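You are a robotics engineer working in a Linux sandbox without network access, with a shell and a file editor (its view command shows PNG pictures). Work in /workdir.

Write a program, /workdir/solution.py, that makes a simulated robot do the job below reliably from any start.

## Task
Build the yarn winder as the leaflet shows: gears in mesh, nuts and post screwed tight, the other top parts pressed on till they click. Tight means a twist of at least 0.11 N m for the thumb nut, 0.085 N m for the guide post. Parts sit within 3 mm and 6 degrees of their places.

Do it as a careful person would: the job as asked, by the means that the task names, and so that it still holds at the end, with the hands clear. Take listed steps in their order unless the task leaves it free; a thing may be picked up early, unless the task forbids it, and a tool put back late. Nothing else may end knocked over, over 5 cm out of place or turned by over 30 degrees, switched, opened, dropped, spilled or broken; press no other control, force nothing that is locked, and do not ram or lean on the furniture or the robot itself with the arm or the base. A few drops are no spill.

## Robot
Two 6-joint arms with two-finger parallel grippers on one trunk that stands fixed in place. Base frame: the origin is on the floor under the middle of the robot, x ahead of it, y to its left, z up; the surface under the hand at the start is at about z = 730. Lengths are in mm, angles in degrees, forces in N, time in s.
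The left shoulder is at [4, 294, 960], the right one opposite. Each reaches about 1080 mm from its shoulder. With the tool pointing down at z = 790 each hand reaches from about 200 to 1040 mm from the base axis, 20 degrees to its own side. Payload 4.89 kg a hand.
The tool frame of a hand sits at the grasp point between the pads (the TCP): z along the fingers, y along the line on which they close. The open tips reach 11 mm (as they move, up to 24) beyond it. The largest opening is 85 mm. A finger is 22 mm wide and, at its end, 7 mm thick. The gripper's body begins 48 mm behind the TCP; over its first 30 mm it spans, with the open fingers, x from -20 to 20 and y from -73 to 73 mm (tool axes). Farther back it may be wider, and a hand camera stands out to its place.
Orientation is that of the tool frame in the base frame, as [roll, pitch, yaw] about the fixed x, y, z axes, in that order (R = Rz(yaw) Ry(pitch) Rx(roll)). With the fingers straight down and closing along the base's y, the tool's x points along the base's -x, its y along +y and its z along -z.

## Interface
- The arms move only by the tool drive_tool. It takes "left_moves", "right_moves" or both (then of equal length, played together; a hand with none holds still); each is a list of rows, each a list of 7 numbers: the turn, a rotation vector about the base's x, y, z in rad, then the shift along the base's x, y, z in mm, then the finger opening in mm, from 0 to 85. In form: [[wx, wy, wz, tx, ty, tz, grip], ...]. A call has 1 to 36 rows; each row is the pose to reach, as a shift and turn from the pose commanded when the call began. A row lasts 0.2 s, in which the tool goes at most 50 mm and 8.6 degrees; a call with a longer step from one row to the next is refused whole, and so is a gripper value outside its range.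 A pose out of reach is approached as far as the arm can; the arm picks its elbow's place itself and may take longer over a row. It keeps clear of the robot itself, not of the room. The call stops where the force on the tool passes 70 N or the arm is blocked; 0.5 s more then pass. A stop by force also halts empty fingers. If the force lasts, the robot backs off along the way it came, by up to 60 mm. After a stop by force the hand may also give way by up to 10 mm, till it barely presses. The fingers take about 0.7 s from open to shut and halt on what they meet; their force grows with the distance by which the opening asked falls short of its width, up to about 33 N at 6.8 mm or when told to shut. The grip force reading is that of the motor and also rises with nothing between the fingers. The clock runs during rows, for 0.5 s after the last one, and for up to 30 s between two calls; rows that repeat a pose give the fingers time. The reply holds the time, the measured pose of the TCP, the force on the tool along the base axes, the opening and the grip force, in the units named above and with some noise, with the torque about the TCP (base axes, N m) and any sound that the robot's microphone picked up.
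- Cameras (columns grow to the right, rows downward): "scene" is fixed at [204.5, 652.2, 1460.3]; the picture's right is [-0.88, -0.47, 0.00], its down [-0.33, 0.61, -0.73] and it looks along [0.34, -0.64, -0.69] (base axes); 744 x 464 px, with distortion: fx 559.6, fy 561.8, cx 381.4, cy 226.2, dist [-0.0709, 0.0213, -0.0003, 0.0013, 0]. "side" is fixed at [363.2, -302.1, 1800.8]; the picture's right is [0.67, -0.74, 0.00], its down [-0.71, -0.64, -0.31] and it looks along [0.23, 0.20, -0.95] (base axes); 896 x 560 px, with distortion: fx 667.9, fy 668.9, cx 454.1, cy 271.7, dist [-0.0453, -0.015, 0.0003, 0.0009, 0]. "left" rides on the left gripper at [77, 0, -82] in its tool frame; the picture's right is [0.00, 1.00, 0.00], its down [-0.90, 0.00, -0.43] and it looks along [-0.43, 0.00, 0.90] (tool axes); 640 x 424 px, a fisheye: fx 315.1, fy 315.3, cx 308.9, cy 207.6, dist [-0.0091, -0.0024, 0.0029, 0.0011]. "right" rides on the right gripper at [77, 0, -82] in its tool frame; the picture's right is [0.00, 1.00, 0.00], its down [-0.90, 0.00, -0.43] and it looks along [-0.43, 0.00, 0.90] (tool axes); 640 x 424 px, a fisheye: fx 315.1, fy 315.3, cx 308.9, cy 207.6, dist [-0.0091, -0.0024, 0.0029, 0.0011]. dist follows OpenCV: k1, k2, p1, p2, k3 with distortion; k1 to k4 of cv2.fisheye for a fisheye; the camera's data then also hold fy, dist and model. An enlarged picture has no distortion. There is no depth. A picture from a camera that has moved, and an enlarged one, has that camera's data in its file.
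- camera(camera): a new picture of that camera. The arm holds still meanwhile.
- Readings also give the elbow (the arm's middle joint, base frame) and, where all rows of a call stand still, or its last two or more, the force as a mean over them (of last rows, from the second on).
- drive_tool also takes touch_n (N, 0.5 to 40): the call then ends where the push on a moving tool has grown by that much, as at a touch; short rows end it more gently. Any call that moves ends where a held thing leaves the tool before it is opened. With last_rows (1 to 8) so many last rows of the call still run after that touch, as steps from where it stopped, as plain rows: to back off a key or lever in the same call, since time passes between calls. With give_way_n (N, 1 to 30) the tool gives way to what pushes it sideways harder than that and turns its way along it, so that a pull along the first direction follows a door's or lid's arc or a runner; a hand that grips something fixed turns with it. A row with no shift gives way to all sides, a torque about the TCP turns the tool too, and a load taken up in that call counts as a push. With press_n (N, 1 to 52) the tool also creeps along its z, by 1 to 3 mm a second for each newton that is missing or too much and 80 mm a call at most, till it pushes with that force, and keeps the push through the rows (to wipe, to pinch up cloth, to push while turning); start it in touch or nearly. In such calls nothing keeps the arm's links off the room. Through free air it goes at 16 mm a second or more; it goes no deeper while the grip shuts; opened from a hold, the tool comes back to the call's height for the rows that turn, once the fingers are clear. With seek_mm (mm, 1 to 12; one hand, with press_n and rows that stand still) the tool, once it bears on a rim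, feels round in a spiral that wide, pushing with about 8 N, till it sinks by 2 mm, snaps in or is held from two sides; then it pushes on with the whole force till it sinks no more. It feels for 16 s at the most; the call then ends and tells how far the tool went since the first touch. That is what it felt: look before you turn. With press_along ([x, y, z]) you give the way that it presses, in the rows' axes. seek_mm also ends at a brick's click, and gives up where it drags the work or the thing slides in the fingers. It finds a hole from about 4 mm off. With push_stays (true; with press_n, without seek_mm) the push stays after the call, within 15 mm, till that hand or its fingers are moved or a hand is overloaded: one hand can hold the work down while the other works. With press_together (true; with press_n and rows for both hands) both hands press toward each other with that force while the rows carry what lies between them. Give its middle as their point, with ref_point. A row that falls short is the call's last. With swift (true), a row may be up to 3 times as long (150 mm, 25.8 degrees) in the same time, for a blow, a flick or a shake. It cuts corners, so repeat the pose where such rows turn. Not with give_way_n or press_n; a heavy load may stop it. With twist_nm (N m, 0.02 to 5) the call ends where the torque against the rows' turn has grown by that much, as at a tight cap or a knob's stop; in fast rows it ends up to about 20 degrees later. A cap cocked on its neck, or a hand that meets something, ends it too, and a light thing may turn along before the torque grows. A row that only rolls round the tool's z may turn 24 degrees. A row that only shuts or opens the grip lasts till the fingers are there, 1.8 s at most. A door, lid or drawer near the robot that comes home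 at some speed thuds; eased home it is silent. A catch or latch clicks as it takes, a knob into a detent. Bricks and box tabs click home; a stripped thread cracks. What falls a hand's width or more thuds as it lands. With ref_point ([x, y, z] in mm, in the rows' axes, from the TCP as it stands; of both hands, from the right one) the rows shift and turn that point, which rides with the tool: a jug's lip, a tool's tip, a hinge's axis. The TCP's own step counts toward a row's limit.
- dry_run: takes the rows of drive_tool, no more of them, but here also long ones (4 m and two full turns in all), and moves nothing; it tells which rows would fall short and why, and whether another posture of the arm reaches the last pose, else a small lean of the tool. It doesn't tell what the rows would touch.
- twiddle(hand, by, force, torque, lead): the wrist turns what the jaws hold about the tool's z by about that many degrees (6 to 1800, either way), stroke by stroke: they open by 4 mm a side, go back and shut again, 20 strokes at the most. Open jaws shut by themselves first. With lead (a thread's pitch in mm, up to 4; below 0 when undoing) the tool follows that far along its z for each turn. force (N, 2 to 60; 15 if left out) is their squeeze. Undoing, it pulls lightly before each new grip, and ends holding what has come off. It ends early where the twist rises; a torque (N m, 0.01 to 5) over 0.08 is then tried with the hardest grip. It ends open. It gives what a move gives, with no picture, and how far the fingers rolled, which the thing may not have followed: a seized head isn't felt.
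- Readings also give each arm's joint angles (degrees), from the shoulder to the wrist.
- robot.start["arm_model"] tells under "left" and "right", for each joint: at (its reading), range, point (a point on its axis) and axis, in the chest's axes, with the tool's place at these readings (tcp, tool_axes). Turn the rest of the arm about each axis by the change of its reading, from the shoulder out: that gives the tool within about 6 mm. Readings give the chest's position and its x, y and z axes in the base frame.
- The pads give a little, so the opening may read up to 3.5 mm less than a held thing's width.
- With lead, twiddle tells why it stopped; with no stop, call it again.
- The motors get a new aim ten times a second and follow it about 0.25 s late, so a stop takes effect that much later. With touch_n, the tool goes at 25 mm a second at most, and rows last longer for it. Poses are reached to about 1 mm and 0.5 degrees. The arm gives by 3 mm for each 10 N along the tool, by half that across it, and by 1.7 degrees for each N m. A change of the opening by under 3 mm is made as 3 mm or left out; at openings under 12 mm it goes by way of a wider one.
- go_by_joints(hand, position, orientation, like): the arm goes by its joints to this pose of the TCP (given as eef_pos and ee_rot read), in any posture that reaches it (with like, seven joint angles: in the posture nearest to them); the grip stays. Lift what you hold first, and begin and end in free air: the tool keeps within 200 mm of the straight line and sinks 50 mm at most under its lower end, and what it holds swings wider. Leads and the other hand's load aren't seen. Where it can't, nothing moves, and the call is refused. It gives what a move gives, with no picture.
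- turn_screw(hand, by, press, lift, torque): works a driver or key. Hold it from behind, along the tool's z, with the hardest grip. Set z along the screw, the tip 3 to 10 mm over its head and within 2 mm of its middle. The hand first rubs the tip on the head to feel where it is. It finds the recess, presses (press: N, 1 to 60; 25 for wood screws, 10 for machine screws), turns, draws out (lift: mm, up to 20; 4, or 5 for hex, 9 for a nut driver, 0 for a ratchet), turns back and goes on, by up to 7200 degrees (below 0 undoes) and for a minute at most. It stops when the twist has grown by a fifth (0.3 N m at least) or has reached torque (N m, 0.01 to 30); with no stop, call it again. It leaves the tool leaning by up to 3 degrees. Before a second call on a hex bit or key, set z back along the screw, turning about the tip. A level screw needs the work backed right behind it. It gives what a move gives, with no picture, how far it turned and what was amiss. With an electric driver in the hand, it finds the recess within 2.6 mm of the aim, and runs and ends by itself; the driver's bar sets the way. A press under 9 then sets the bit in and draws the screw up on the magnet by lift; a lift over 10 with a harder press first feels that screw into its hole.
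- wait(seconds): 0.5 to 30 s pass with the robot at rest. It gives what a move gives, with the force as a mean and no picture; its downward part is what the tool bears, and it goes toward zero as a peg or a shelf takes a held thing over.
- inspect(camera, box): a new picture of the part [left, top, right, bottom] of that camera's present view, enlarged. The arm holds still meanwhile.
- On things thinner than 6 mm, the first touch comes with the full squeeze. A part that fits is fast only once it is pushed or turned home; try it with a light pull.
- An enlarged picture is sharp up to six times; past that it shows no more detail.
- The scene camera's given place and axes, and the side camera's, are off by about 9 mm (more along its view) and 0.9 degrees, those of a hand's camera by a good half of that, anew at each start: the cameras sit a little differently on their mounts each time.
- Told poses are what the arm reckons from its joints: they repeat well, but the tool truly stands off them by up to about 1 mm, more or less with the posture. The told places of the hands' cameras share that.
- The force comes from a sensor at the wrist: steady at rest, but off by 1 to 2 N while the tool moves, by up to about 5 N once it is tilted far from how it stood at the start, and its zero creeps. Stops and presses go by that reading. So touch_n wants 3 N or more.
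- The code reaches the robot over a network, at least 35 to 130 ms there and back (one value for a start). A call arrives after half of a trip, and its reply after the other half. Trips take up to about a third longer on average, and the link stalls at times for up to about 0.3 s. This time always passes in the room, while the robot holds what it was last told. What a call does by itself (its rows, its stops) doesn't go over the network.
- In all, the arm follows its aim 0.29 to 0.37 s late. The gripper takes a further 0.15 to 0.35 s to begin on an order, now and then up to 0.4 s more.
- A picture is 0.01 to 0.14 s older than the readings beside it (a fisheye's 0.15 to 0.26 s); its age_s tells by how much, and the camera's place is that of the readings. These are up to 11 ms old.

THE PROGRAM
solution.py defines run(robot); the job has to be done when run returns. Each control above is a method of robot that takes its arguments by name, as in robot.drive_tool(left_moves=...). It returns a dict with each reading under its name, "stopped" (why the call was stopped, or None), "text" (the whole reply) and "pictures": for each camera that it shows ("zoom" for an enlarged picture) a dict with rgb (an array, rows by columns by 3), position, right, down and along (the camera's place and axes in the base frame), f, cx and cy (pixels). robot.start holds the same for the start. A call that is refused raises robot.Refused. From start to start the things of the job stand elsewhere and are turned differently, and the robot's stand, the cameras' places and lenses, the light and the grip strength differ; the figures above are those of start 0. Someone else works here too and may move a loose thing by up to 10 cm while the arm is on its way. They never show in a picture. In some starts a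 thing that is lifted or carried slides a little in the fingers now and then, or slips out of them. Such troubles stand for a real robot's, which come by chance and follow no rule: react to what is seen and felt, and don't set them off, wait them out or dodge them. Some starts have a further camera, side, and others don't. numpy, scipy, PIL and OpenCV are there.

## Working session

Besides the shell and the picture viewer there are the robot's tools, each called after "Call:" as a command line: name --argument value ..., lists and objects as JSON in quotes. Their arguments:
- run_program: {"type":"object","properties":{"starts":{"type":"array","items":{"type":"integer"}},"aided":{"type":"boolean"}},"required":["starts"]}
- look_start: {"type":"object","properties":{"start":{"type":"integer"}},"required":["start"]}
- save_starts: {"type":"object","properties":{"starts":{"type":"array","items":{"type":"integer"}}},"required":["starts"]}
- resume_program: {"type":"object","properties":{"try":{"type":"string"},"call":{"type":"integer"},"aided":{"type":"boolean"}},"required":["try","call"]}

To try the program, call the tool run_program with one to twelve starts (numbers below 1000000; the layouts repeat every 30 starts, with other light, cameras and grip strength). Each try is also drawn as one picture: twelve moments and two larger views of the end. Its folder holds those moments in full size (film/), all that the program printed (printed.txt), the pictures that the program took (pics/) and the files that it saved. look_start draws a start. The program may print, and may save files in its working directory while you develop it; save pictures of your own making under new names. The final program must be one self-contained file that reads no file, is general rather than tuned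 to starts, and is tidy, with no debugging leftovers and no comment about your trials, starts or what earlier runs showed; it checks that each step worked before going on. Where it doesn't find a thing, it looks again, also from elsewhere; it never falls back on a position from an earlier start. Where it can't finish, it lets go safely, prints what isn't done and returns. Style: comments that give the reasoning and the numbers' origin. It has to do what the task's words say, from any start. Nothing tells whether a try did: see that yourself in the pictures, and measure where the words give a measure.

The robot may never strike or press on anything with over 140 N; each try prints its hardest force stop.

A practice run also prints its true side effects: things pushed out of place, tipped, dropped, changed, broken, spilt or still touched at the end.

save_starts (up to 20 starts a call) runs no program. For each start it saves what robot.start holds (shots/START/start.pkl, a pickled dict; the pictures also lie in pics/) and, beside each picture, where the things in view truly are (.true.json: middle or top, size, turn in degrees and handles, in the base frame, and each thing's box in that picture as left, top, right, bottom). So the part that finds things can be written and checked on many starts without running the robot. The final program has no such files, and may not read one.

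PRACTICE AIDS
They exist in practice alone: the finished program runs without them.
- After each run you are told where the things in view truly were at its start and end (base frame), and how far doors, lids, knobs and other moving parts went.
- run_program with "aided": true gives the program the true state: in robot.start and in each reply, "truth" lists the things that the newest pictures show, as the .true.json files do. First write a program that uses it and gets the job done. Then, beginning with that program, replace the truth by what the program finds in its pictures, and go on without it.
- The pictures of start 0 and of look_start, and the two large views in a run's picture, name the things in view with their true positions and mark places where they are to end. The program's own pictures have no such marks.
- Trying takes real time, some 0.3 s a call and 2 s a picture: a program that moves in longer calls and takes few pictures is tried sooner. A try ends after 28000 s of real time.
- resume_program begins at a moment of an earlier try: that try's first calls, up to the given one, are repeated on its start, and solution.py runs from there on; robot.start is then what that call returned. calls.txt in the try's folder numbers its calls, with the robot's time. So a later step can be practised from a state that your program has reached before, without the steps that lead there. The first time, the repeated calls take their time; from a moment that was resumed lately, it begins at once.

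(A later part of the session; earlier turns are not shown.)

View /tmp/a.png

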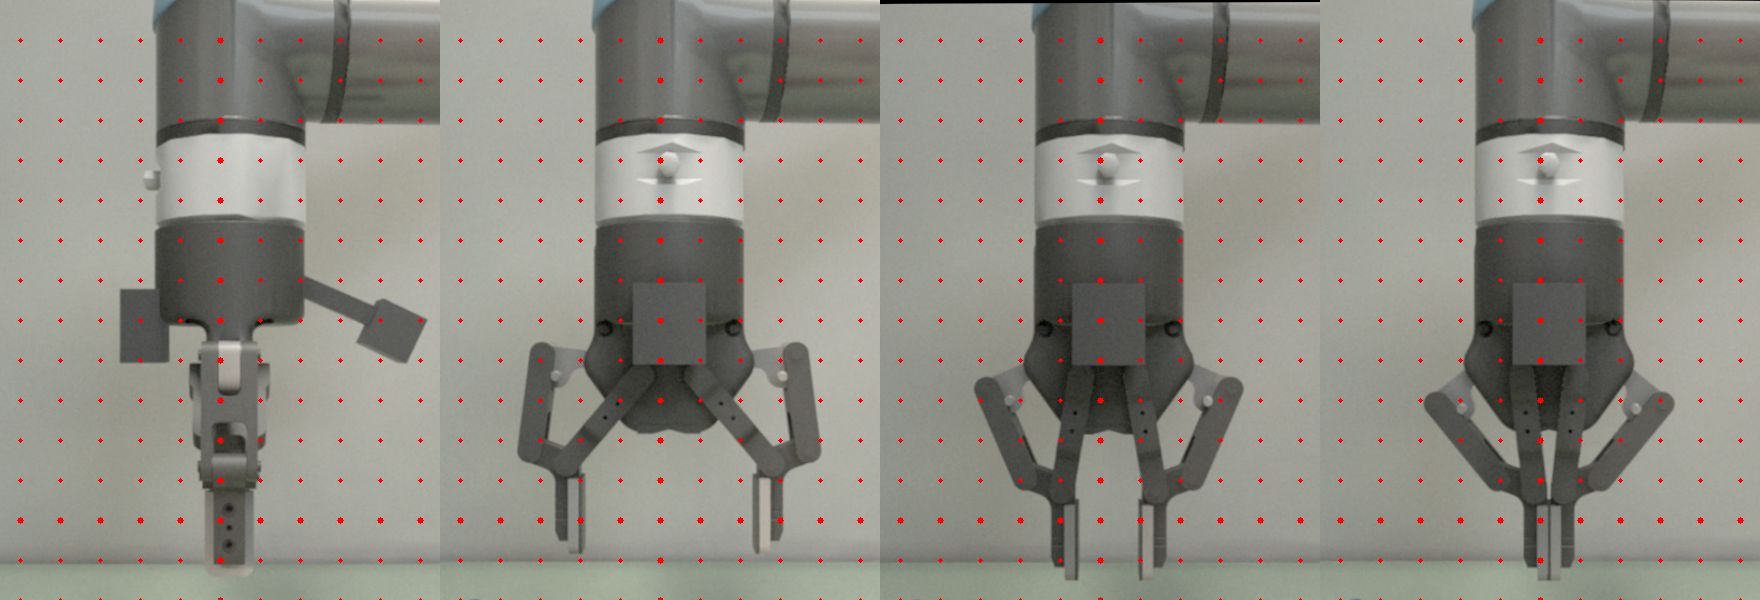

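View /tmp/b.png

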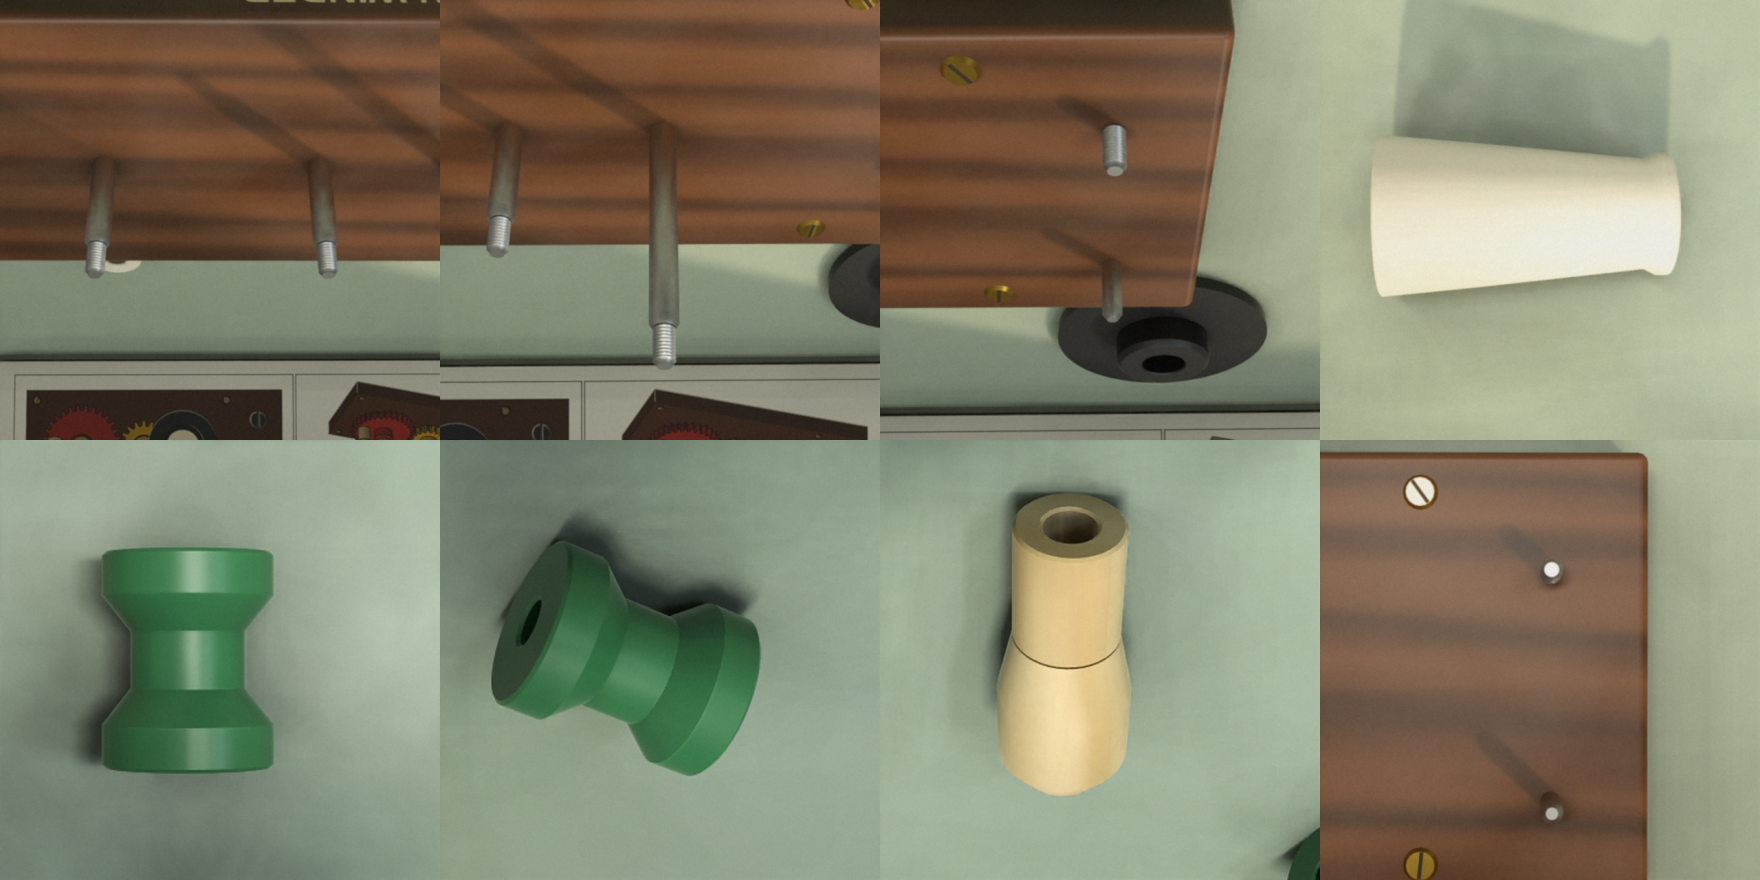

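```bash
cd /workdir
mkdir -p dev/src; cat > dev/src/10_geom.py <<'E'
import itertools

import cv2
import numpy as np
from scipy.optimize import least_squares
from scipy.spatial.transform import Rotation

# ---------------------------------------------------------------------------------------------
# Geometry. Lengths are in mm, angles in degrees, and all is in the robot's base frame.
# ---------------------------------------------------------------------------------------------
X, Y, Z = np.eye(3)
DOWN = np.diag([-1.0, 1.0, -1.0])       # tool axes with the fingers straight down


def spin(vector):
    """Rotation matrix of a rotation vector in rad."""
    return cv2.Rodrigues(np.asarray(vector, float))[0]


def turn(axis, degrees):
    return spin(np.radians(degrees) * np.asarray(axis, float))


def unit(v):
    return v / np.maximum(np.linalg.norm(v, axis=-1, keepdims=True), 1e-9)


def heading(v):
    return float(np.degrees(np.arctan2(v[1], v[0])))


def bearing(degrees):
    return np.array([np.cos(np.radians(degrees)), np.sin(np.radians(degrees)), 0.0])


def wrap(degrees, period=360.0):
    return (degrees + period / 2) % period - period / 2


def angle_between(a, b):
    return float(np.degrees(np.arctan2(np.linalg.norm(np.cross(a, b)), np.dot(a, b))))


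def swing(a, b):
    """Rotation vector of the shortest turn from direction a to direction b."""
    return unit(np.cross(a, b)) * np.radians(angle_between(a, b))


class Pose:
    """A frame: its origin p and its axes as the columns of R."""

    def __init__(self, p, R=None):
        self.p = np.array(p, float)
        self.R = np.eye(3) if R is None else R

    def __matmul__(self, other):
        if isinstance(other, Pose):
            return Pose(self.p + self.R @ other.p, self.R @ other.R)
        return self.p + np.asarray(other, float) @ self.R.T

    def __add__(self, shift):
        return Pose(self.p + shift, self.R)

    def inv(self):
        return Pose(-self.p @ self.R, self.R.T)

    def turned(self, R, about=None):
        """This frame turned by R (base axes) about a point, by default its own origin."""
        about = self.p if about is None else about
        return Pose(about + R @ (self.p - about), R @ self.R)

    @property
    def axis(self):
        return self.R[:, 2]


E
cat > dev/src/30_vision.py <<'E'
# ---------------------------------------------------------------------------------------------
# Seeing: a known shape is placed so that its contour falls on the edges in a picture.
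# ---------------------------------------------------------------------------------------------
def log_colour(rgb):
    """Brightness, redness and blueness as logarithms, so that light and colour cast only add."""
    r, g, b = np.moveaxis(np.log(np.asarray(rgb, np.float32) + 12), -1, 0)
    return np.stack([(r + g + b) / 3, r - g, b - g], -1)


def sample(image, uv):
    flat = uv.reshape(len(uv), -1, 2).astype(np.float32)
    out = cv2.remap(image, flat[..., 0], flat[..., 1], cv2.INTER_LINEAR,
                    borderMode=cv2.BORDER_REPLICATE)
    return out.reshape(uv.shape[:-1] + image.shape[2:])


class View:
    """A picture of a hand's camera, with the tool's pose and opening when it was taken."""

    def __init__(self, picture, tool, mount, opening):
        self.pic, self.tool, self.opening = picture, tool, opening
        self.cam = tool @ mount
        self.fisheye = picture.get("model") == "fisheye"
        self.size = np.array(picture["rgb"].shape[1::-1])
        self.colour = log_colour(picture["rgb"])
        # Shadows change the brightness but hardly the hue, so hue counts double for edges.
        self.edges = self.colour * np.float32([1, 2, 2])

    def project(self, points):
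        pic = self.pic
        local = (np.asarray(points, float) - self.cam.p) @ self.cam.R
        xy, depth = local[..., :2], local[..., 2:]
        if self.fisheye:
            angle = np.arctan2(np.linalg.norm(xy, axis=-1, keepdims=True), depth)
            xy = unit(xy) * angle * np.polyval([*pic["dist"][::-1], 1], angle ** 2)
        else:
            xy = xy / np.maximum(depth, 1.0)
        return xy * [pic["f"], pic.get("fy", pic["f"])] + [pic["cx"], pic["cy"]]

    def ray(self, uv):
        pic = self.pic
        xy = (np.asarray(uv, float) - [pic["cx"], pic["cy"]]) / [pic["f"], pic.get("fy", pic["f"])]
        radius = np.linalg.norm(xy, axis=-1, keepdims=True)
        angle = np.arctan(radius)
        if self.fisheye:
            angle = radius / np.polyval([*pic["dist"][::-1], 1], radius ** 2)
        return np.concatenate([unit(xy) * np.sin(angle), np.cos(angle)], -1) @ self.cam.R.T

    def on_plane(self, uv, height):
        ray = self.ray(uv)
        return self.cam.p + ray * (height - self.cam.p[2]) / np.minimum(ray[..., 2:], -1e-3)

    def px_per_mm(self, point):
        side = unit(np.cross(point - self.cam.p, self.cam.R[:, 1]))
        return float(np.linalg.norm(self.project(point + side) - self.project(point)))

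    def shows(self, points, margin=1.0):
        """Which points are inside the picture and not behind the hand's own fingers."""
        uv = self.project(points)
        ok = ((uv > 3) & (uv < self.size - 4)).all(-1)
        local, eye = self.tool.inv() @ points, (self.tool.inv() @ self.cam).p
        ray = local - eye
        ok &= unit(ray) @ CAMERA.axis > 0.5         # the lens's image circle ends at about 60 deg
        tip, half = fingertip(self.opening) + margin, self.opening / 2
        with np.errstate(divide="ignore", invalid="ignore"):
            for side in (-1, 1):
                for reach, thick, end in ((11, 13, tip), (20, 38, tip - 38)):     # pad, linkage
                    low = [-reach - margin, side * (half - margin), -100]
                    high = [reach + margin, side * (half + thick + margin), end]
                    a, b = (low - eye) / ray, (high - eye) / ray
                    enter, leave = np.minimum(a, b).max(-1), np.maximum(a, b).min(-1)
                    ok &= ~((enter < leave) & (enter < 1) & (leave > 0))
        return ok

    def contour(self, shape, pose, hidden=None):
        """The shape's visible contour: its own points, their pixels and the normals there."""
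        points, tangents = shape.contour(pose.inv() @ self.cam.p)
        world = pose @ points
        keep = self.shows(world)
        if hidden is not None:
            keep &= ~hidden(world, self.cam.p)
        uv = self.project(world[keep])
        along = unit(self.project(world[keep] + 0.05 * tangents[keep] @ pose.R.T) - uv)
        return points[keep], uv, along[:, ::-1] * [1, -1]


EDGE = 0.03         # a step in log colour per pixel that counts as half an edge; grain is far less


def search(view, shape, poses, reach, grain=1.0, hidden=None):
    """Slide each pose up to `reach` over its level plane; gives (score, pose), best first.

    `grain` is the pixel size in mm to which the picture is reduced for this."""
    scale = view.px_per_mm(poses[0].p)
    shrink = min(1.0, 1 / (scale * grain))
    image = cv2.resize(view.edges, None, fx=shrink, fy=shrink, interpolation=cv2.INTER_AREA)
    image = cv2.GaussianBlur(image, (0, 0), 0.7)
    n = int(np.ceil(reach * scale * shrink))
    outlines = [view.contour(shape, pose, hidden)[1:] for pose in poses]
    pixels = [np.rint((uv + 0.5) * shrink - 0.5).astype(int) for uv, _ in outlines]
    if min(len(px) for px in pixels) < 12:
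        return [(0.0, poses[0])]
    low, high = np.vstack(pixels).min(0) - n, np.vstack(pixels).max(0) + n + 1
    image = np.pad(image, ((n + 2, n + 2), (n + 2, n + 2), (0, 0)), "edge")
    gy, gx = np.gradient(image[low[1] + n + 2:high[1] + n + 2, low[0] + n + 2:high[0] + n + 2],
                         axis=(0, 1))
    across = np.array([np.linalg.norm(gx * np.cos(a) + gy * np.sin(a), axis=-1)
                       for a in np.arange(12) * np.pi / 12])
    # An edge counts for the direction that it has, and not for the one across it.
    maps = np.maximum(across - np.roll(across, 6, 0), 0) / (across.max(0) + 2 * EDGE)
    found = []
    for pose, px, (_, normal) in zip(poses, pixels, outlines):
        kinds = np.rint(np.arctan2(normal[:, 1], normal[:, 0]) * 12 / np.pi).astype(int) % 12
        total = sum(maps[k, v - n:v + n + 1, u - n:u + n + 1] for k, (u, v) in zip(kinds, px - low))
        dv, du = np.unravel_index(total.argmax(), total.shape)
        middle = pose @ shape.middle
        moved = view.on_plane(view.project(middle) + np.array([du - n, dv - n]) / shrink, middle[2])
        found.append((float(total.max()) / len(px), pose + (moved - middle)))
    return sorted(found, key=lambda item: -item[0])


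def refine(view, shape, pose, freedom, reach=1.5, hidden=None):
    """Least-squares fit of a nearly right pose; gives it and the share of contour that has edges.

    Each row of `freedom` is a motion (shift in mm, turn in rad about the shape's middle) by
    which the pose is uncertain."""
    freedom = np.asarray(freedom, float)
    start, middle = pose, pose @ shape.middle

    def posed(amounts):
        motion = amounts @ freedom
        return start.turned(spin(motion[3:]), middle) + motion[:3]

    scale = view.px_per_mm(middle)
    image = cv2.GaussianBlur(view.edges, (0, 0), 0.8)
    amounts, support = np.zeros(len(freedom)), 0.0
    finest = max(1.0, 0.15 * scale)
    for width in np.geomspace(max(reach * scale, 1.5 * finest), finest, 6):
        pose = posed(amounts)
        points, uv, normal = view.contour(shape, pose, hidden)
        if len(points) < 12:
            return start, 0.0
        steps = np.arange(-np.ceil(2 * width) - 2, np.ceil(2 * width) + 2.1, 0.5)
        along = normal[:, None, None, ::-1] * [1, -1] * np.linspace(-2, 2, 5)[:, None]
        strip = sample(image, uv[:, None, None] + normal[:, None, None] * steps[:, None, None] + along)
        strip = strip.mean(2)
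        slope = np.linalg.norm(strip[:, 2:] - strip[:, :-2], axis=-1)
        before, here, after = slope[:, :-2], slope[:, 1:-1], slope[:, 2:]
        offset = steps[2:-2] + 0.25 * (before - after) / np.minimum(before - 2 * here + after, -1e-6)
        # Every edge near a contour point pulls on it, by its strength and nearness.
        strength = ((here > before) & (here >= after)) * here ** 2 / (here ** 2 + EDGE ** 2)
        rates = np.stack([((view.project(posed(amounts + 0.01 * e) @ points) - uv) * normal).sum(1)
                          for e in np.eye(len(freedom))], 1) * 100
        change = np.zeros(len(freedom))
        for _ in range(8):
            near = np.exp(-np.minimum(((offset - (rates @ change)[:, None]) / width) ** 2, 50))
            weight = strength * near
            pull = (weight * np.where(strength > 0, offset, 0)).sum(1)
            change = np.linalg.solve(rates.T @ (rates * weight.sum(1)[:, None]) + 4 * np.eye(len(change)),
                                     rates.T @ pull - 4 * amounts)
        amounts = amounts + change
        support = float(weight.max(1).mean())
    return posed(amounts), support


def motions(shifts=(), turns=()):
    """Rows for refine: shifts as vectors in mm, turns as vectors in degrees."""
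    return [[*s, 0, 0, 0] for s in shifts] + [[0, 0, 0, *np.radians(t)] for t in turns]


E
cat > dev/src/20_shapes.py <<'E'
# ---------------------------------------------------------------------------------------------
# The hand
# ---------------------------------------------------------------------------------------------
# The camera's nominal frame in the tool frame (right, down, along), from the robot's data sheet.
CAMERA = Pose([77, 0, -82], turn(Y, -25.5) @ turn(Z, 90))


def fingertip(opening):
    """How far the tips reach beyond the TCP: they swing on 57 mm links, from 11 (open) to 24."""
    return np.sqrt(57 ** 2 - (opening / 2 - 6) ** 2) - 33.2


# ---------------------------------------------------------------------------------------------
# Shapes
# ---------------------------------------------------------------------------------------------
def circle(radius, height, spacing):
    a = np.linspace(0, 2 * np.pi, max(16, int(2 * np.pi * radius / spacing)), endpoint=False)
    out = np.stack([np.cos(a), np.sin(a), 0 * a], 1)
    return out * radius + height * Z, np.cross(Z, out)


def line(a, b, spacing):
    a, b = np.asarray(a, float), np.asarray(b, float)
    n = max(1, int(np.linalg.norm(b - a) / spacing))
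    return a + (np.arange(n)[:, None] + 0.5) / n * (b - a), np.tile(unit(b - a), (n, 1))


def joined(curves):
    return np.vstack([c[0] for c in curves]), np.vstack([c[1] for c in curves])


class Turned:
    """A solid of revolution about z, from z = 0 up; `profile` lists (radius, height) outside.

    `rims` are the circles that show as edges, `extra` any further curves."""

    def __init__(self, profile, rims, spacing=1.5, extra=()):
        self.radii, self.heights = np.array(profile, float).T
        self.height, self.radius = self.heights[-1], self.radii.max()
        self.middle = self.height / 2 * Z
        self.spacing = spacing
        self.fixed = joined([circle(r, h, spacing) for r, h in rims] + list(extra))

    def radius_at(self, height):
        return np.interp(height, self.heights + 1e-6 * np.arange(len(self.heights)), self.radii, 0, 0)

    def blocks(self, points, eye):
        """Whether the solid lies between each point and the eye (both in its own frame)."""
        path = points[:, None] + unit(eye - points)[:, None] * np.geomspace(0.4, 120, 36)[:, None]
        inside = np.hypot(path[..., 0], path[..., 1]) < self.radius_at(path[..., 2]) - 0.1
        return inside.any(1)

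    def contour(self, eye):
        curves = [self.fixed]
        away, toward = np.hypot(eye[0], eye[1]), heading(eye)
        for r0, h0, r1, h1 in zip(self.radii, self.heights, self.radii[1:], self.heights[1:]):
            if h1 - h0 >= self.spacing:
                # The two lines along which the eye's rays graze this cone.
                cosine = (r0 + (r1 - r0) * (eye[2] - h0) / (h1 - h0)) / max(away, 1e-6)
                for side in (-1, 1) if abs(cosine) < 1 else ():
                    out = bearing(toward + side * np.degrees(np.arccos(cosine)))
                    curves.append(line(r0 * out + h0 * Z, r1 * out + h1 * Z, self.spacing))
        points, tangents = joined(curves)
        seen = ~self.blocks(points, eye)
        return points[seen], tangents[seen]


E
cat > dev/lib.py <<'E'
import glob,pickle,sys,json
for _f in sorted(glob.glob('/workdir/dev/src/[0-8]*.py')): exec(compile(open(_f).read(),_f,'exec'))
def tool_of(pic,p):
    u,s,v=np.linalg.svd(np.stack([pic['right'],pic['down'],pic['along']],1))
    return Pose(p,u@v@CAMERA.R.T)
def draw(view,shape,pose,im=None,col=(255,0,255),hidden=None):
    im=view.pic['rgb'].copy() if im is None else im
    for u,v in view.contour(shape,pose,hidden)[1]: cv2.circle(im,(int(round(u*8)),int(round(v*8))),6,col,-1,cv2.LINE_AA,3)
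    return im
def sheet(ims,f,w=4,sz=None):
    if sz: ims=[cv2.resize(i,sz,interpolation=cv2.INTER_AREA) for i in ims]
    while len(ims)%w: ims.append(ims[0]*0)
    cv2.imwrite(f,np.vstack([np.hstack(ims[i:i+w]) for i in range(0,len(ims),w)])[...,::-1])
E
cat > dev/cal1.py <<'E'
exec(open('/workdir/dev/lib.py').read())
SCREW=Turned([(4.6,0),(3.7,1.2)],[(4.6,0),(3.7,1.2)],spacing=0.8)
out={}
for run,S0 in (('006_start1',None),('004_start0',np.array([[565.07, -167.17, 749], [562.6, 70.78, 749], [678.23, -165.9, 749], [675.61, 71.96, 749]]))):
  D=pickle.load(open(f'runs/{run}/data.pkl','rb'))
  if S0 is None:
    v=View(D[1][2],tool_of(D[1][2],D[1][3]),CAMERA,85); cv2.imwrite('/tmp/a.png',D[1][2]['rgb'][...,::-1])
    c=v.colour; y=(-c[...,2]-c[...,1]*.7); y=cv2.GaussianBlur(y,(0,0),3)-cv2.GaussianBlur(y,(0,0),10)
    S0=np.array([[610,-143,749],[610,84,749],[723,-143,749],[723,84,749.]])
  for side in('left','right'):
   for full in (0,1):
    S=S0.copy(); M=CAMERA
    for it,reach in enumerate((22,4)):
      obs=[]
      for n,s,p,mp,*_ in D:
        if s==side and n.startswith('base') and ('full' in n)==full:
            v=View(p,tool_of(p,mp),M,85)
            for k in range(4):
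                sc,q=search(v,SCREW,[Pose(S[k])],reach,.6)[0]
                q,su=refine(v,SCREW,q,motions([5*X,5*Y]),.6)
                if su>.3 and v.shows(q.p[None],8)[0]: obs.append((v,k,v.project(q.p),su))
      def res(x):
        o=[]
        for v,k,uv,su in obs:
            v.cam=v.tool@CAMERA@Pose(x[:3],spin(x[3:6]))
            c=np.array([v.pic['cx'],v.pic['cy']])
            o.append((v.project(x[6+3*k:9+3*k])-c)*(1+x[18])+c-uv)
        return np.r_[np.ravel(o),x[:3]*.01,x[18]*fw]
      for fw in (1,1e5):
        r=least_squares(res,np.r_[np.zeros(6),S.ravel(),0],x_scale=np.r_[1,1,1,.01,.01,.01,np.ones(12),.01],loss='cauchy',f_scale=1.0 if it==0 else .5)
        T=r.x[6:18].reshape(4,3)
        if it: print(run,side,full,len(obs),'mad',(np.median(abs(r.fun))*1.48).round(3),r.x[:3].round(2),np.degrees(r.x[3:6]).round(2),T.mean(0).round(2),np.linalg.norm(T[[0,2,0,1]]-T[[1,3,2,3]],axis=1).round(2),T[:,2].round(1),r.x[18].round(4))
      S=T; M=CAMERA@Pose(r.x[:3],spin(r.x[3:6]))
    out[run,side,full]=(M.p,M.R,S)
pickle.dump(out,open('dev/cal1.pkl','wb'))
E
time python3 dev/cal1.py
```

```text
006_start1 left 0 24 mad 0.247 [ 2.51  1.41 -0.53] [-0.35  0.42 -0.15] [670.94 -45.92 749.06] [223.55 223.9  106.41 107.27] [748.9 749.8 749.  748.6] 0.0018
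006_start1 left 0 24 mad 0.224 [ 2.48  1.51 -0.39] [-0.33  0.43 -0.15] [670.98 -45.91 749.06] [223.83 224.14 106.5  107.46] [748.9 749.8 749.1 748.5] 0.0
006_start1 left 1 24 mad 0.104 [2.56 1.57 0.65] [-0.45  0.48  0.04] [670.49 -45.87 749.2 ] [222.52 222.46 105.57 105.7 ] [748.7 749.7 748.9 749.5] 0.0004
006_start1 left 1 24 mad 0.101 [2.56 1.57 0.73] [-0.45  0.48  0.04] [670.49 -45.87 749.22] [222.55 222.48 105.58 105.71] [748.8 749.7 748.9 749.5] 0.0
006_start1 right 0 23 mad 0.157 [ 5.48 -1.23 -0.26] [-0.3   0.01  0.19] [669.16 -46.48 748.99] [224.08 223.91 106.41 106.18] [748.9 749.  748.8 749.2] 0.0018
006_start1 right 0 23 mad 0.183 [ 5.47 -1.19 -0.14] [-0.29  0.02  0.2 ] [669.17 -46.49 749.08] [224.35 224.09 106.5  106.29] [748.9 749.  749.  749.4] 0.0
006_start1 right 1 25 mad 0.19 [ 5.33 -1.84  4.34] [-0.56  0.11  0.24] [669.01 -46.47 749.28] [222.43 222.38 105.92 105.8 ] [748.8 749.7 749.  749.6] -0.0075
006_start1 right 1 25 mad 0.17 [ 5.41 -1.83  2.96] [-0.56  0.09  0.27] [668.99 -46.43 749.02] [221.76 221.9  105.69 105.55] [748.7 749.8 748.3 749.4] -0.0
004_start0 left 0 25 mad 0.307 [-6.11 -2.67  5.74] [-0.4  -0.36 -0.62] [619.84 -46.28 750.76] [224.5  224.52 106.51 106.62] [749.6 751.  751.  751.4] 0.0016
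004_start0 left 0 25 mad 0.299 [-6.16 -2.57  6.84] [-0.38 -0.35 -0.66] [619.86 -46.22 750.81] [223.94 223.95 106.24 106.36] [749.7 751.  751.  751.4] 0.0
004_start0 left 1 25 mad 0.204 [ -5.57  -0.95 -22.65] [-0.16 -0.42  0.44] [619.65 -47.27 749.72] [240.69 240.66 114.72 114.43] [748.9 751.1 748.8 750.2] 0.0258
004_start0 left 1 25 mad 0.248 [ -6.37   0.46 -17.37] [ 0.08 -0.29  0.15] [619.77 -47.36 750.23] [242.79 242.85 115.61 115.57] [749.6 751.5 749.8 750.1] 0.0
004_start0 right 0 24 mad 0.22 [-0.25 -1.3   4.67] [-0.38  0.6  -0.99] [620.49 -45.67 751.91] [218.15 218.79 103.79 103.73] [751.6 752.2 751.7 752.2] 0.0026
004_start0 right 0 24 mad 0.228 [ 0.02 -1.29  5.23] [-0.38  0.56 -1.1 ] [620.5  -45.67 752.01] [218.23 218.85 103.75 103.78] [751.7 752.2 751.9 752.2] 0.0
004_start0 right 1 24 mad 0.15 [-1.43  0.57 -5.87] [-0.14  0.89 -0.84] [620.4  -46.71 751.84] [228.79 228.39 108.41 108.56] [751.  751.9 752.1 752.3] -0.0099
004_start0 right 1 24 mad 0.155 [-1.4   0.08 -5.22] [-0.23  0.88 -0.8 ] [620.42 -46.43 751.48] [226.05 225.77 107.14 107.32] [750.7 751.7 751.6 752. ] -0.0
real	0m13.899s
user	0m13.546s
sys	0m0.687s
```

```bash
cd /workdir; cat > dev/geo1.py <<'E'
exec(open('/workdir/dev/lib.py').read())
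C=pickle.load(open('dev/cal1.pkl','rb'))
D=pickle.load(open('runs/006_start1/data.pkl','rb'))
p,R,S=C['006_start1','left',0]; M=Pose(p,R)
V={n:View(p,tool_of(p,mp),M,85) for n,s,p,mp,*_ in D if s=='left'}
print(S)
u=unit((S[1]+S[3]-S[0]-S[2])*[1,1,0]); yaw=heading(u)-90
B=Pose(S.mean(0),turn(Z,yaw)); print(yaw)
def rect(v,O,a,b,ra,rb,res,grid=10):
    A,Bb=np.meshgrid(np.arange(*ra,res),np.arange(*rb,res))
    im=sample(v.pic['rgb'],v.project(O+A[...,None]*a+Bb[...,None]*b)).copy()
    for x in range(int(np.ceil(ra[0]/grid))*grid,ra[1],grid):
        for y in range(int(np.ceil(rb[0]/grid))*grid,rb[1],grid):
            cv2.circle(im,(int(round((x-ra[0])/res)),int(round((y-rb[0])/res))),2 if x%50==0 and y%50==0 else 1,(0,255,255),-1)
    return im
if __name__=="__main__":
  a=rect(V['base_0_25'],B.p,B.R[:,1],B.R[:,0],(-140,190),(-80,80),.25)
  b=np.hstack([rect(V[n],B.p,B.R[:,1],-Z,r,(-85,10),.25) for n,r in(('pins_a_side',(-140,30)),('pins_b_side',(30,190)))])
  cv2.imwrite('/tmp/a.png',np.vstack([a,b])[...,::-1])
E
python3 dev/geo1.py
```

```text
[[ 618.27498492 -158.09791011  748.85946301]
 [ 616.71209295   65.72162245  749.81748823]
 [ 724.77874405 -157.69825107  749.09868947]
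 [ 724.16156949   66.44419971  748.45333649]]
0.27883532545321543
```

View /tmp/a.png

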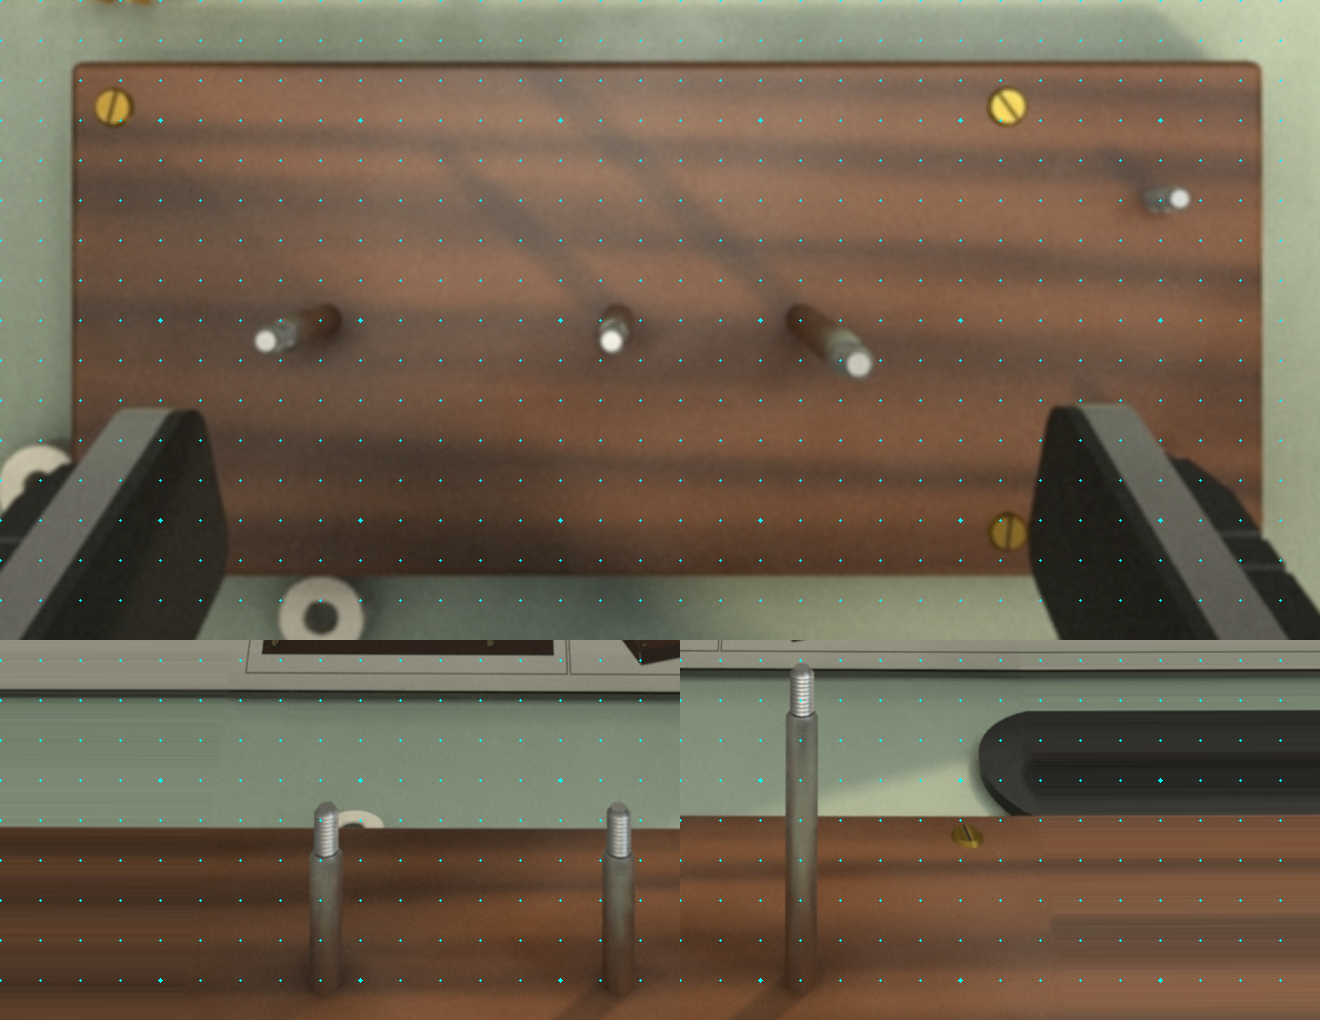

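```bash
cd /workdir; cat > dev/cal2.py <<'E'
exec(open('/workdir/dev/lib.py').read())
C=pickle.load(open('dev/cal1.pkl','rb'))
def tip(r,top,ch,L):  # origin at tip
    return Turned([(r,0),(r,L-ch),(top,L)],[(r,L-ch),(top,L)],spacing=.6)
def axle(): return Turned([(4,0),(4,5.2),(3,6),(3,16),(2,17)],[(2,17),(3,16),(4,5.2)],spacing=.6)
import sys
SCREW=Turned([(4.75,0),(3.9,1.2)],[(4.75,0),(3.9,1.2)],spacing=0.6)
F=[(SCREW,0,[x,y,0]) for x in(-53,53) for y in(-112,112)]+[(axle(),17,[0,-58.6,44]),(axle(),17,[0,14.4,44]),(axle(),17,[0,60.2,78]),(tip(3,2,1,8),8,[-30,150,13]),(tip(3,1.7,1.5,8),8,[30,150,22])]
G=np.array([f[2] for f in F],float)
sets=[]
for run in('006_start1','004_start0'):
    D=pickle.load(open(f'runs/{run}/data.pkl','rb'))
    for side in('left','right'):
        p,R,S=C[run,side,0]
        u=unit((S[1]+S[3]-S[0]-S[2])*[1,1,0]); yaw=heading(u)-90
        m=CAMERA.inv()@Pose(p,R)
        sets.append(dict(x=np.r_[m.p,Rotation.from_matrix(m.R).as_rotvec(),S.mean(0),np.radians(yaw)],V=[View(p,tool_of(p,mp),CAMERA,85) for n,s,p,mp,*_ in D if s==side and n[:4] in('base','pins') and 'full' not in n],key=(run,side)))
def MB(x): return CAMERA@Pose(x[:3],spin(x[3:6])),Pose(x[6:9],spin(x[9]*Z))
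for it,reach in enumerate((3,1.5,1)):
    obs=[];ims=[]
    for i,s in enumerate(sets):
        M,B=MB(s['x'])
        for v in s['V']:
            v.cam=v.tool@M; im=v.pic['rgb'].copy()
            for k,(sh,h,_) in enumerate(F):
                q=Pose(B@G[k]-h*Z)
                if not v.shows((q.p+h*Z)[None],8)[0]: continue
                sc,q=search(v,sh,[q],reach,.5)[0]
                q,su=refine(v,sh,q,motions([5*X,5*Y]),.5)
                if su>.25: obs.append((i,v,k,v.project(q.p+h*Z),v.px_per_mm(q.p),su))
                draw(v,sh,q,im)
            ims.append(im)
    def res(x):
        g=x[40:].reshape(-1,3); o=[]; mb=[MB(x[10*i:10*i+10]) for i in range(4)]
        for i,v,k,uv,sc,su in obs:
            v.cam=v.tool@mb[i][0]; o.append((v.project(mb[i][1]@g[k])-uv)/sc)
        return np.r_[np.ravel(o),g[:4].mean(0)*10,(g[1,0]+g[3,0]-g[0,0]-g[2,0])*10]
    r=least_squares(res,np.r_[np.ravel([s['x'] for s in sets]),G.ravel()],x_scale='jac',loss='cauchy',f_scale=.2)
    G=r.x[40:].reshape(-1,3)
    for i,s in enumerate(sets): s['x']=r.x[10*i:10*i+10]
print(G.round(2)); e=r.fun[:-4].reshape(-1,2)
for i,s in enumerate(sets): print(s['key'],s['x'][:3].round(2),np.degrees(s['x'][3:6]).round(2),s['x'][6:9].round(2),np.degrees(s['x'][9]).round(2))
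for k in range(9):
    m=[o[2]==k for o in obs]; print(k,sum(m),np.median(np.linalg.norm(e[m],axis=1)).round(2),np.linalg.norm(e[m],axis=1).max().round(2),np.mean([o[5] for o in obs if o[2]==k]).round(2))
pickle.dump({s['key']:s['x'] for s in sets},open('dev/cal2.pkl','wb'))
sheet([ims[i] for i in (8,10,12,13)],'/tmp/a.png',2)
E
time python3 dev/cal2.py
```

```text
[[-5.3010e+01 -1.1155e+02 -7.0000e-02]
 [-5.3010e+01  1.1153e+02  1.5000e-01]
 [ 5.3010e+01 -1.1157e+02 -2.3000e-01]
 [ 5.3010e+01  1.1159e+02  1.4000e-01]
 [-1.0000e-02 -5.8590e+01  4.3490e+01]
 [ 2.0000e-02  1.4360e+01  4.3590e+01]
 [-3.0000e-02  6.0140e+01  7.7840e+01]
 [-2.9970e+01  1.4855e+02  1.2780e+01]
 [ 3.0270e+01  1.4908e+02  2.3370e+01]]
('006_start1', 'left') [2.7  2.16 0.11] [-0.21  0.37  0.06] [670.62 -45.94 749.11] 0.09
('006_start1', 'right') [ 5.9  -1.09  0.87] [-0.32 -0.08  0.16] [669.07 -46.47 749.72] -0.38
('004_start0', 'left') [-6.99 -0.03  7.16] [ 0.09 -0.19 -0.54] [620.04 -46.03 749.83] 0.39
('004_start0', 'right') [-0.94  0.8  -1.68] [ 0.01  0.69 -0.4 ] [620.31 -46.19 751.24] 0.67
0 30 0.16 0.54 0.72
1 35 0.15 0.36 0.76
2 16 0.12 0.39 0.68
3 27 0.14 0.39 0.76
4 28 0.32 0.9 0.57
5 38 0.21 1.05 0.57
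6 36 0.19 1.62 0.59
7 33 0.21 0.52 0.65
8 15 0.72 2.37 0.38
real	0m19.607s
user	0m23.800s
sys	0m1.125s
```

View /tmp/a.png

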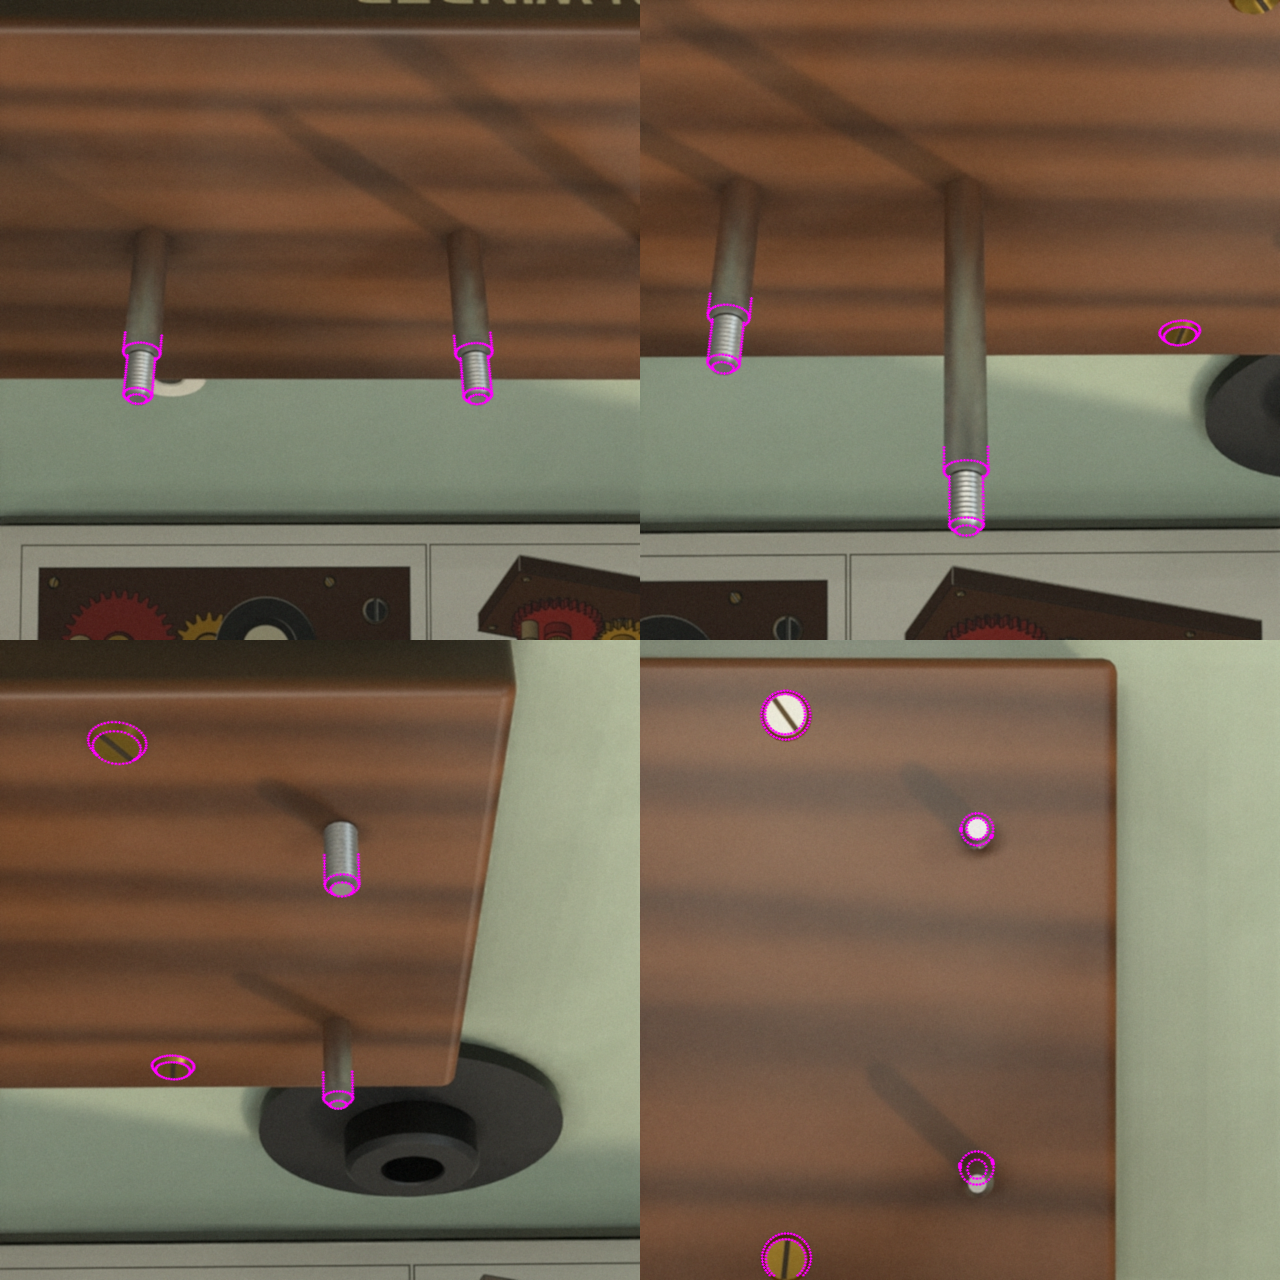

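```bash
cd /workdir
cat > dev/geo2.py <<'E'
exec(open('/workdir/dev/lib.py').read())
C=pickle.load(open('dev/cal2.pkl','rb'))
V={}
for run in('004_start0','006_start1'):
    for n,s,p,mp,*_ in pickle.load(open(f'runs/{run}/data.pkl','rb')):
        x=C[run,s]; v=View(p,tool_of(p,mp),CAMERA@Pose(x[:3],spin(x[3:6])),85); v.table=x[8]-20; V[run[2]+n]=v
def rect(v,O,a,b,ra,rb,res,grid=5):
    A,Bb=np.meshgrid(np.arange(*ra,res),np.arange(*rb,res))
    im=sample(v.pic['rgb'],v.project(O+A[...,None]*a+Bb[...,None]*b)).copy()
    return im
def lying(c,yaw,tilt,H):
    R=turn(Z,yaw)@turn(Y,tilt); return Pose(np.array(c)-R[:,2]*H/2,R)
if __name__=="__main__":
  for n,c,yaw,tilt,H in [('4post_top',[748,134,740.4],129,92,81),('4handle_top',[497,-189,741],-105,86,54),('6spool_top',[571,-365,742],23,90,30),('6cone_top',[507,234,752],140,94,90),('4eye_top',[817,295,738],167,98,36)]:
    v=V[n]; P=lying(np.array(c)+[0,0,v.table-730],yaw,tilt,H)
    res=.05; hs=np.arange(-6,H+6,res); ws=np.arange(-30,30,res) if 'cone' in n else np.arange(-16,16,res)
    A,Bb=np.meshgrid(hs,ws); uv=v.project(P.p+A[...,None]*P.axis+Bb[...,None]*P.R[:,1])
    e=cv2.GaussianBlur(sample(v.edges,uv),(0,0),2); g=np.linalg.norm(np.gradient(e,axis=0)*[.5,1,1],axis=-1); gx=np.linalg.norm(np.gradient(e,axis=1),axis=-1)
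    m=len(ws)//2; k=int((6 if 'eye' not in n else 7)/res)
    print(n,' '.join(f"{hs[i]:.0f}:{(ws[m+k+g[m+k:,i].argmax()]-ws[g[:m-k,i].argmax()])/2:.2f}" for i in range(100,len(hs)-100,30 if H<60 else 60)))
    im=sample(v.pic['rgb'],uv); 
    for x in range(-5,H+6,5):
        for y in range(-25,30,5): cv2.circle(im,(int((x+6)/res),int((y-ws[0])/res)),4 if x%10==0 and y==0 else 2,(255,0,0),-1)
    cv2.imwrite(f'/tmp/{n}.png',cv2.resize(im,None,fx=.6,fy=.6,interpolation=cv2.INTER_AREA)[...,::-1])
  ims=[cv2.imread(f'/tmp/{n}.png') for n in('4post_top','4handle_top','6spool_top','4eye_top')]
  W=np.zeros((768,1700,3),np.uint8)
  for im,(y,x) in zip(ims,[(0,0),(384,0),(384,800),(0,1120)]): W[y:y+im.shape[0],x:x+im.shape[1]]=im
  cv2.imwrite('/tmp/a.png',W)
E
python3 dev/geo2.py
```

```text
4post_top -1:8.95 2:10.90 5:10.93 8:10.95 11:10.95 14:10.95 17:10.78 20:10.05 23:9.23 26:8.95 29:8.85 32:8.98 35:8.90 38:8.98 41:8.85 44:8.90 47:8.93 50:8.88 53:8.90 56:8.93 59:8.90 62:8.90 65:8.88 68:8.88 71:7.50 74:8.65 77:7.80 80:10.40
4handle_top -1:7.95 0:7.80 2:8.88 3:9.98 5:11.05 6:11.65 8:11.63 9:11.63 11:11.60 12:11.63 14:11.60 15:11.60 17:11.58 18:11.55 20:11.58 21:11.25 23:10.93 24:10.60 26:10.28 27:9.95 29:9.58 30:9.30 32:9.00 33:8.98 35:8.95 36:8.95 38:8.95 39:8.93 41:8.93 42:8.90 44:8.93 45:8.90 47:8.88 48:8.85 50:8.85 51:8.85 53:8.83 54:6.93
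6spool_top -1:6.38 0:11.90 2:11.85 3:11.90 5:11.88 6:11.18 8:10.13 9:8.78 11:7.83 12:7.85 14:7.83 15:7.83 17:7.83 18:7.85 20:8.88 21:10.23 23:11.50 24:11.83 26:11.83 27:11.80 29:11.85 30:7.68
6cone_top -1:23.03 2:20.45 5:24.73 8:24.53 11:24.23 14:24.00 17:23.70 20:23.50 23:23.20 26:22.95 29:22.73 32:22.43 35:22.13 38:21.88 41:21.60 44:21.28 47:21.03 50:20.75 53:20.43 56:20.15 59:19.90 62:19.58 65:19.30 68:19.00 71:18.70 74:18.40 77:18.20 80:17.88 83:17.80 86:19.43 89:19.60
4eye_top -1:9.55 0:8.73 2:8.90 3:8.90 5:8.88 6:8.88 8:8.90 9:8.88 11:8.88 12:8.85 14:8.88 15:8.90 17:8.68 18:7.63 20:8.85 21:7.45 23:8.15 24:7.73 26:7.88 27:7.68 29:7.83 30:7.35 32:7.25 33:13.35 35:11.45 36:13.40
```

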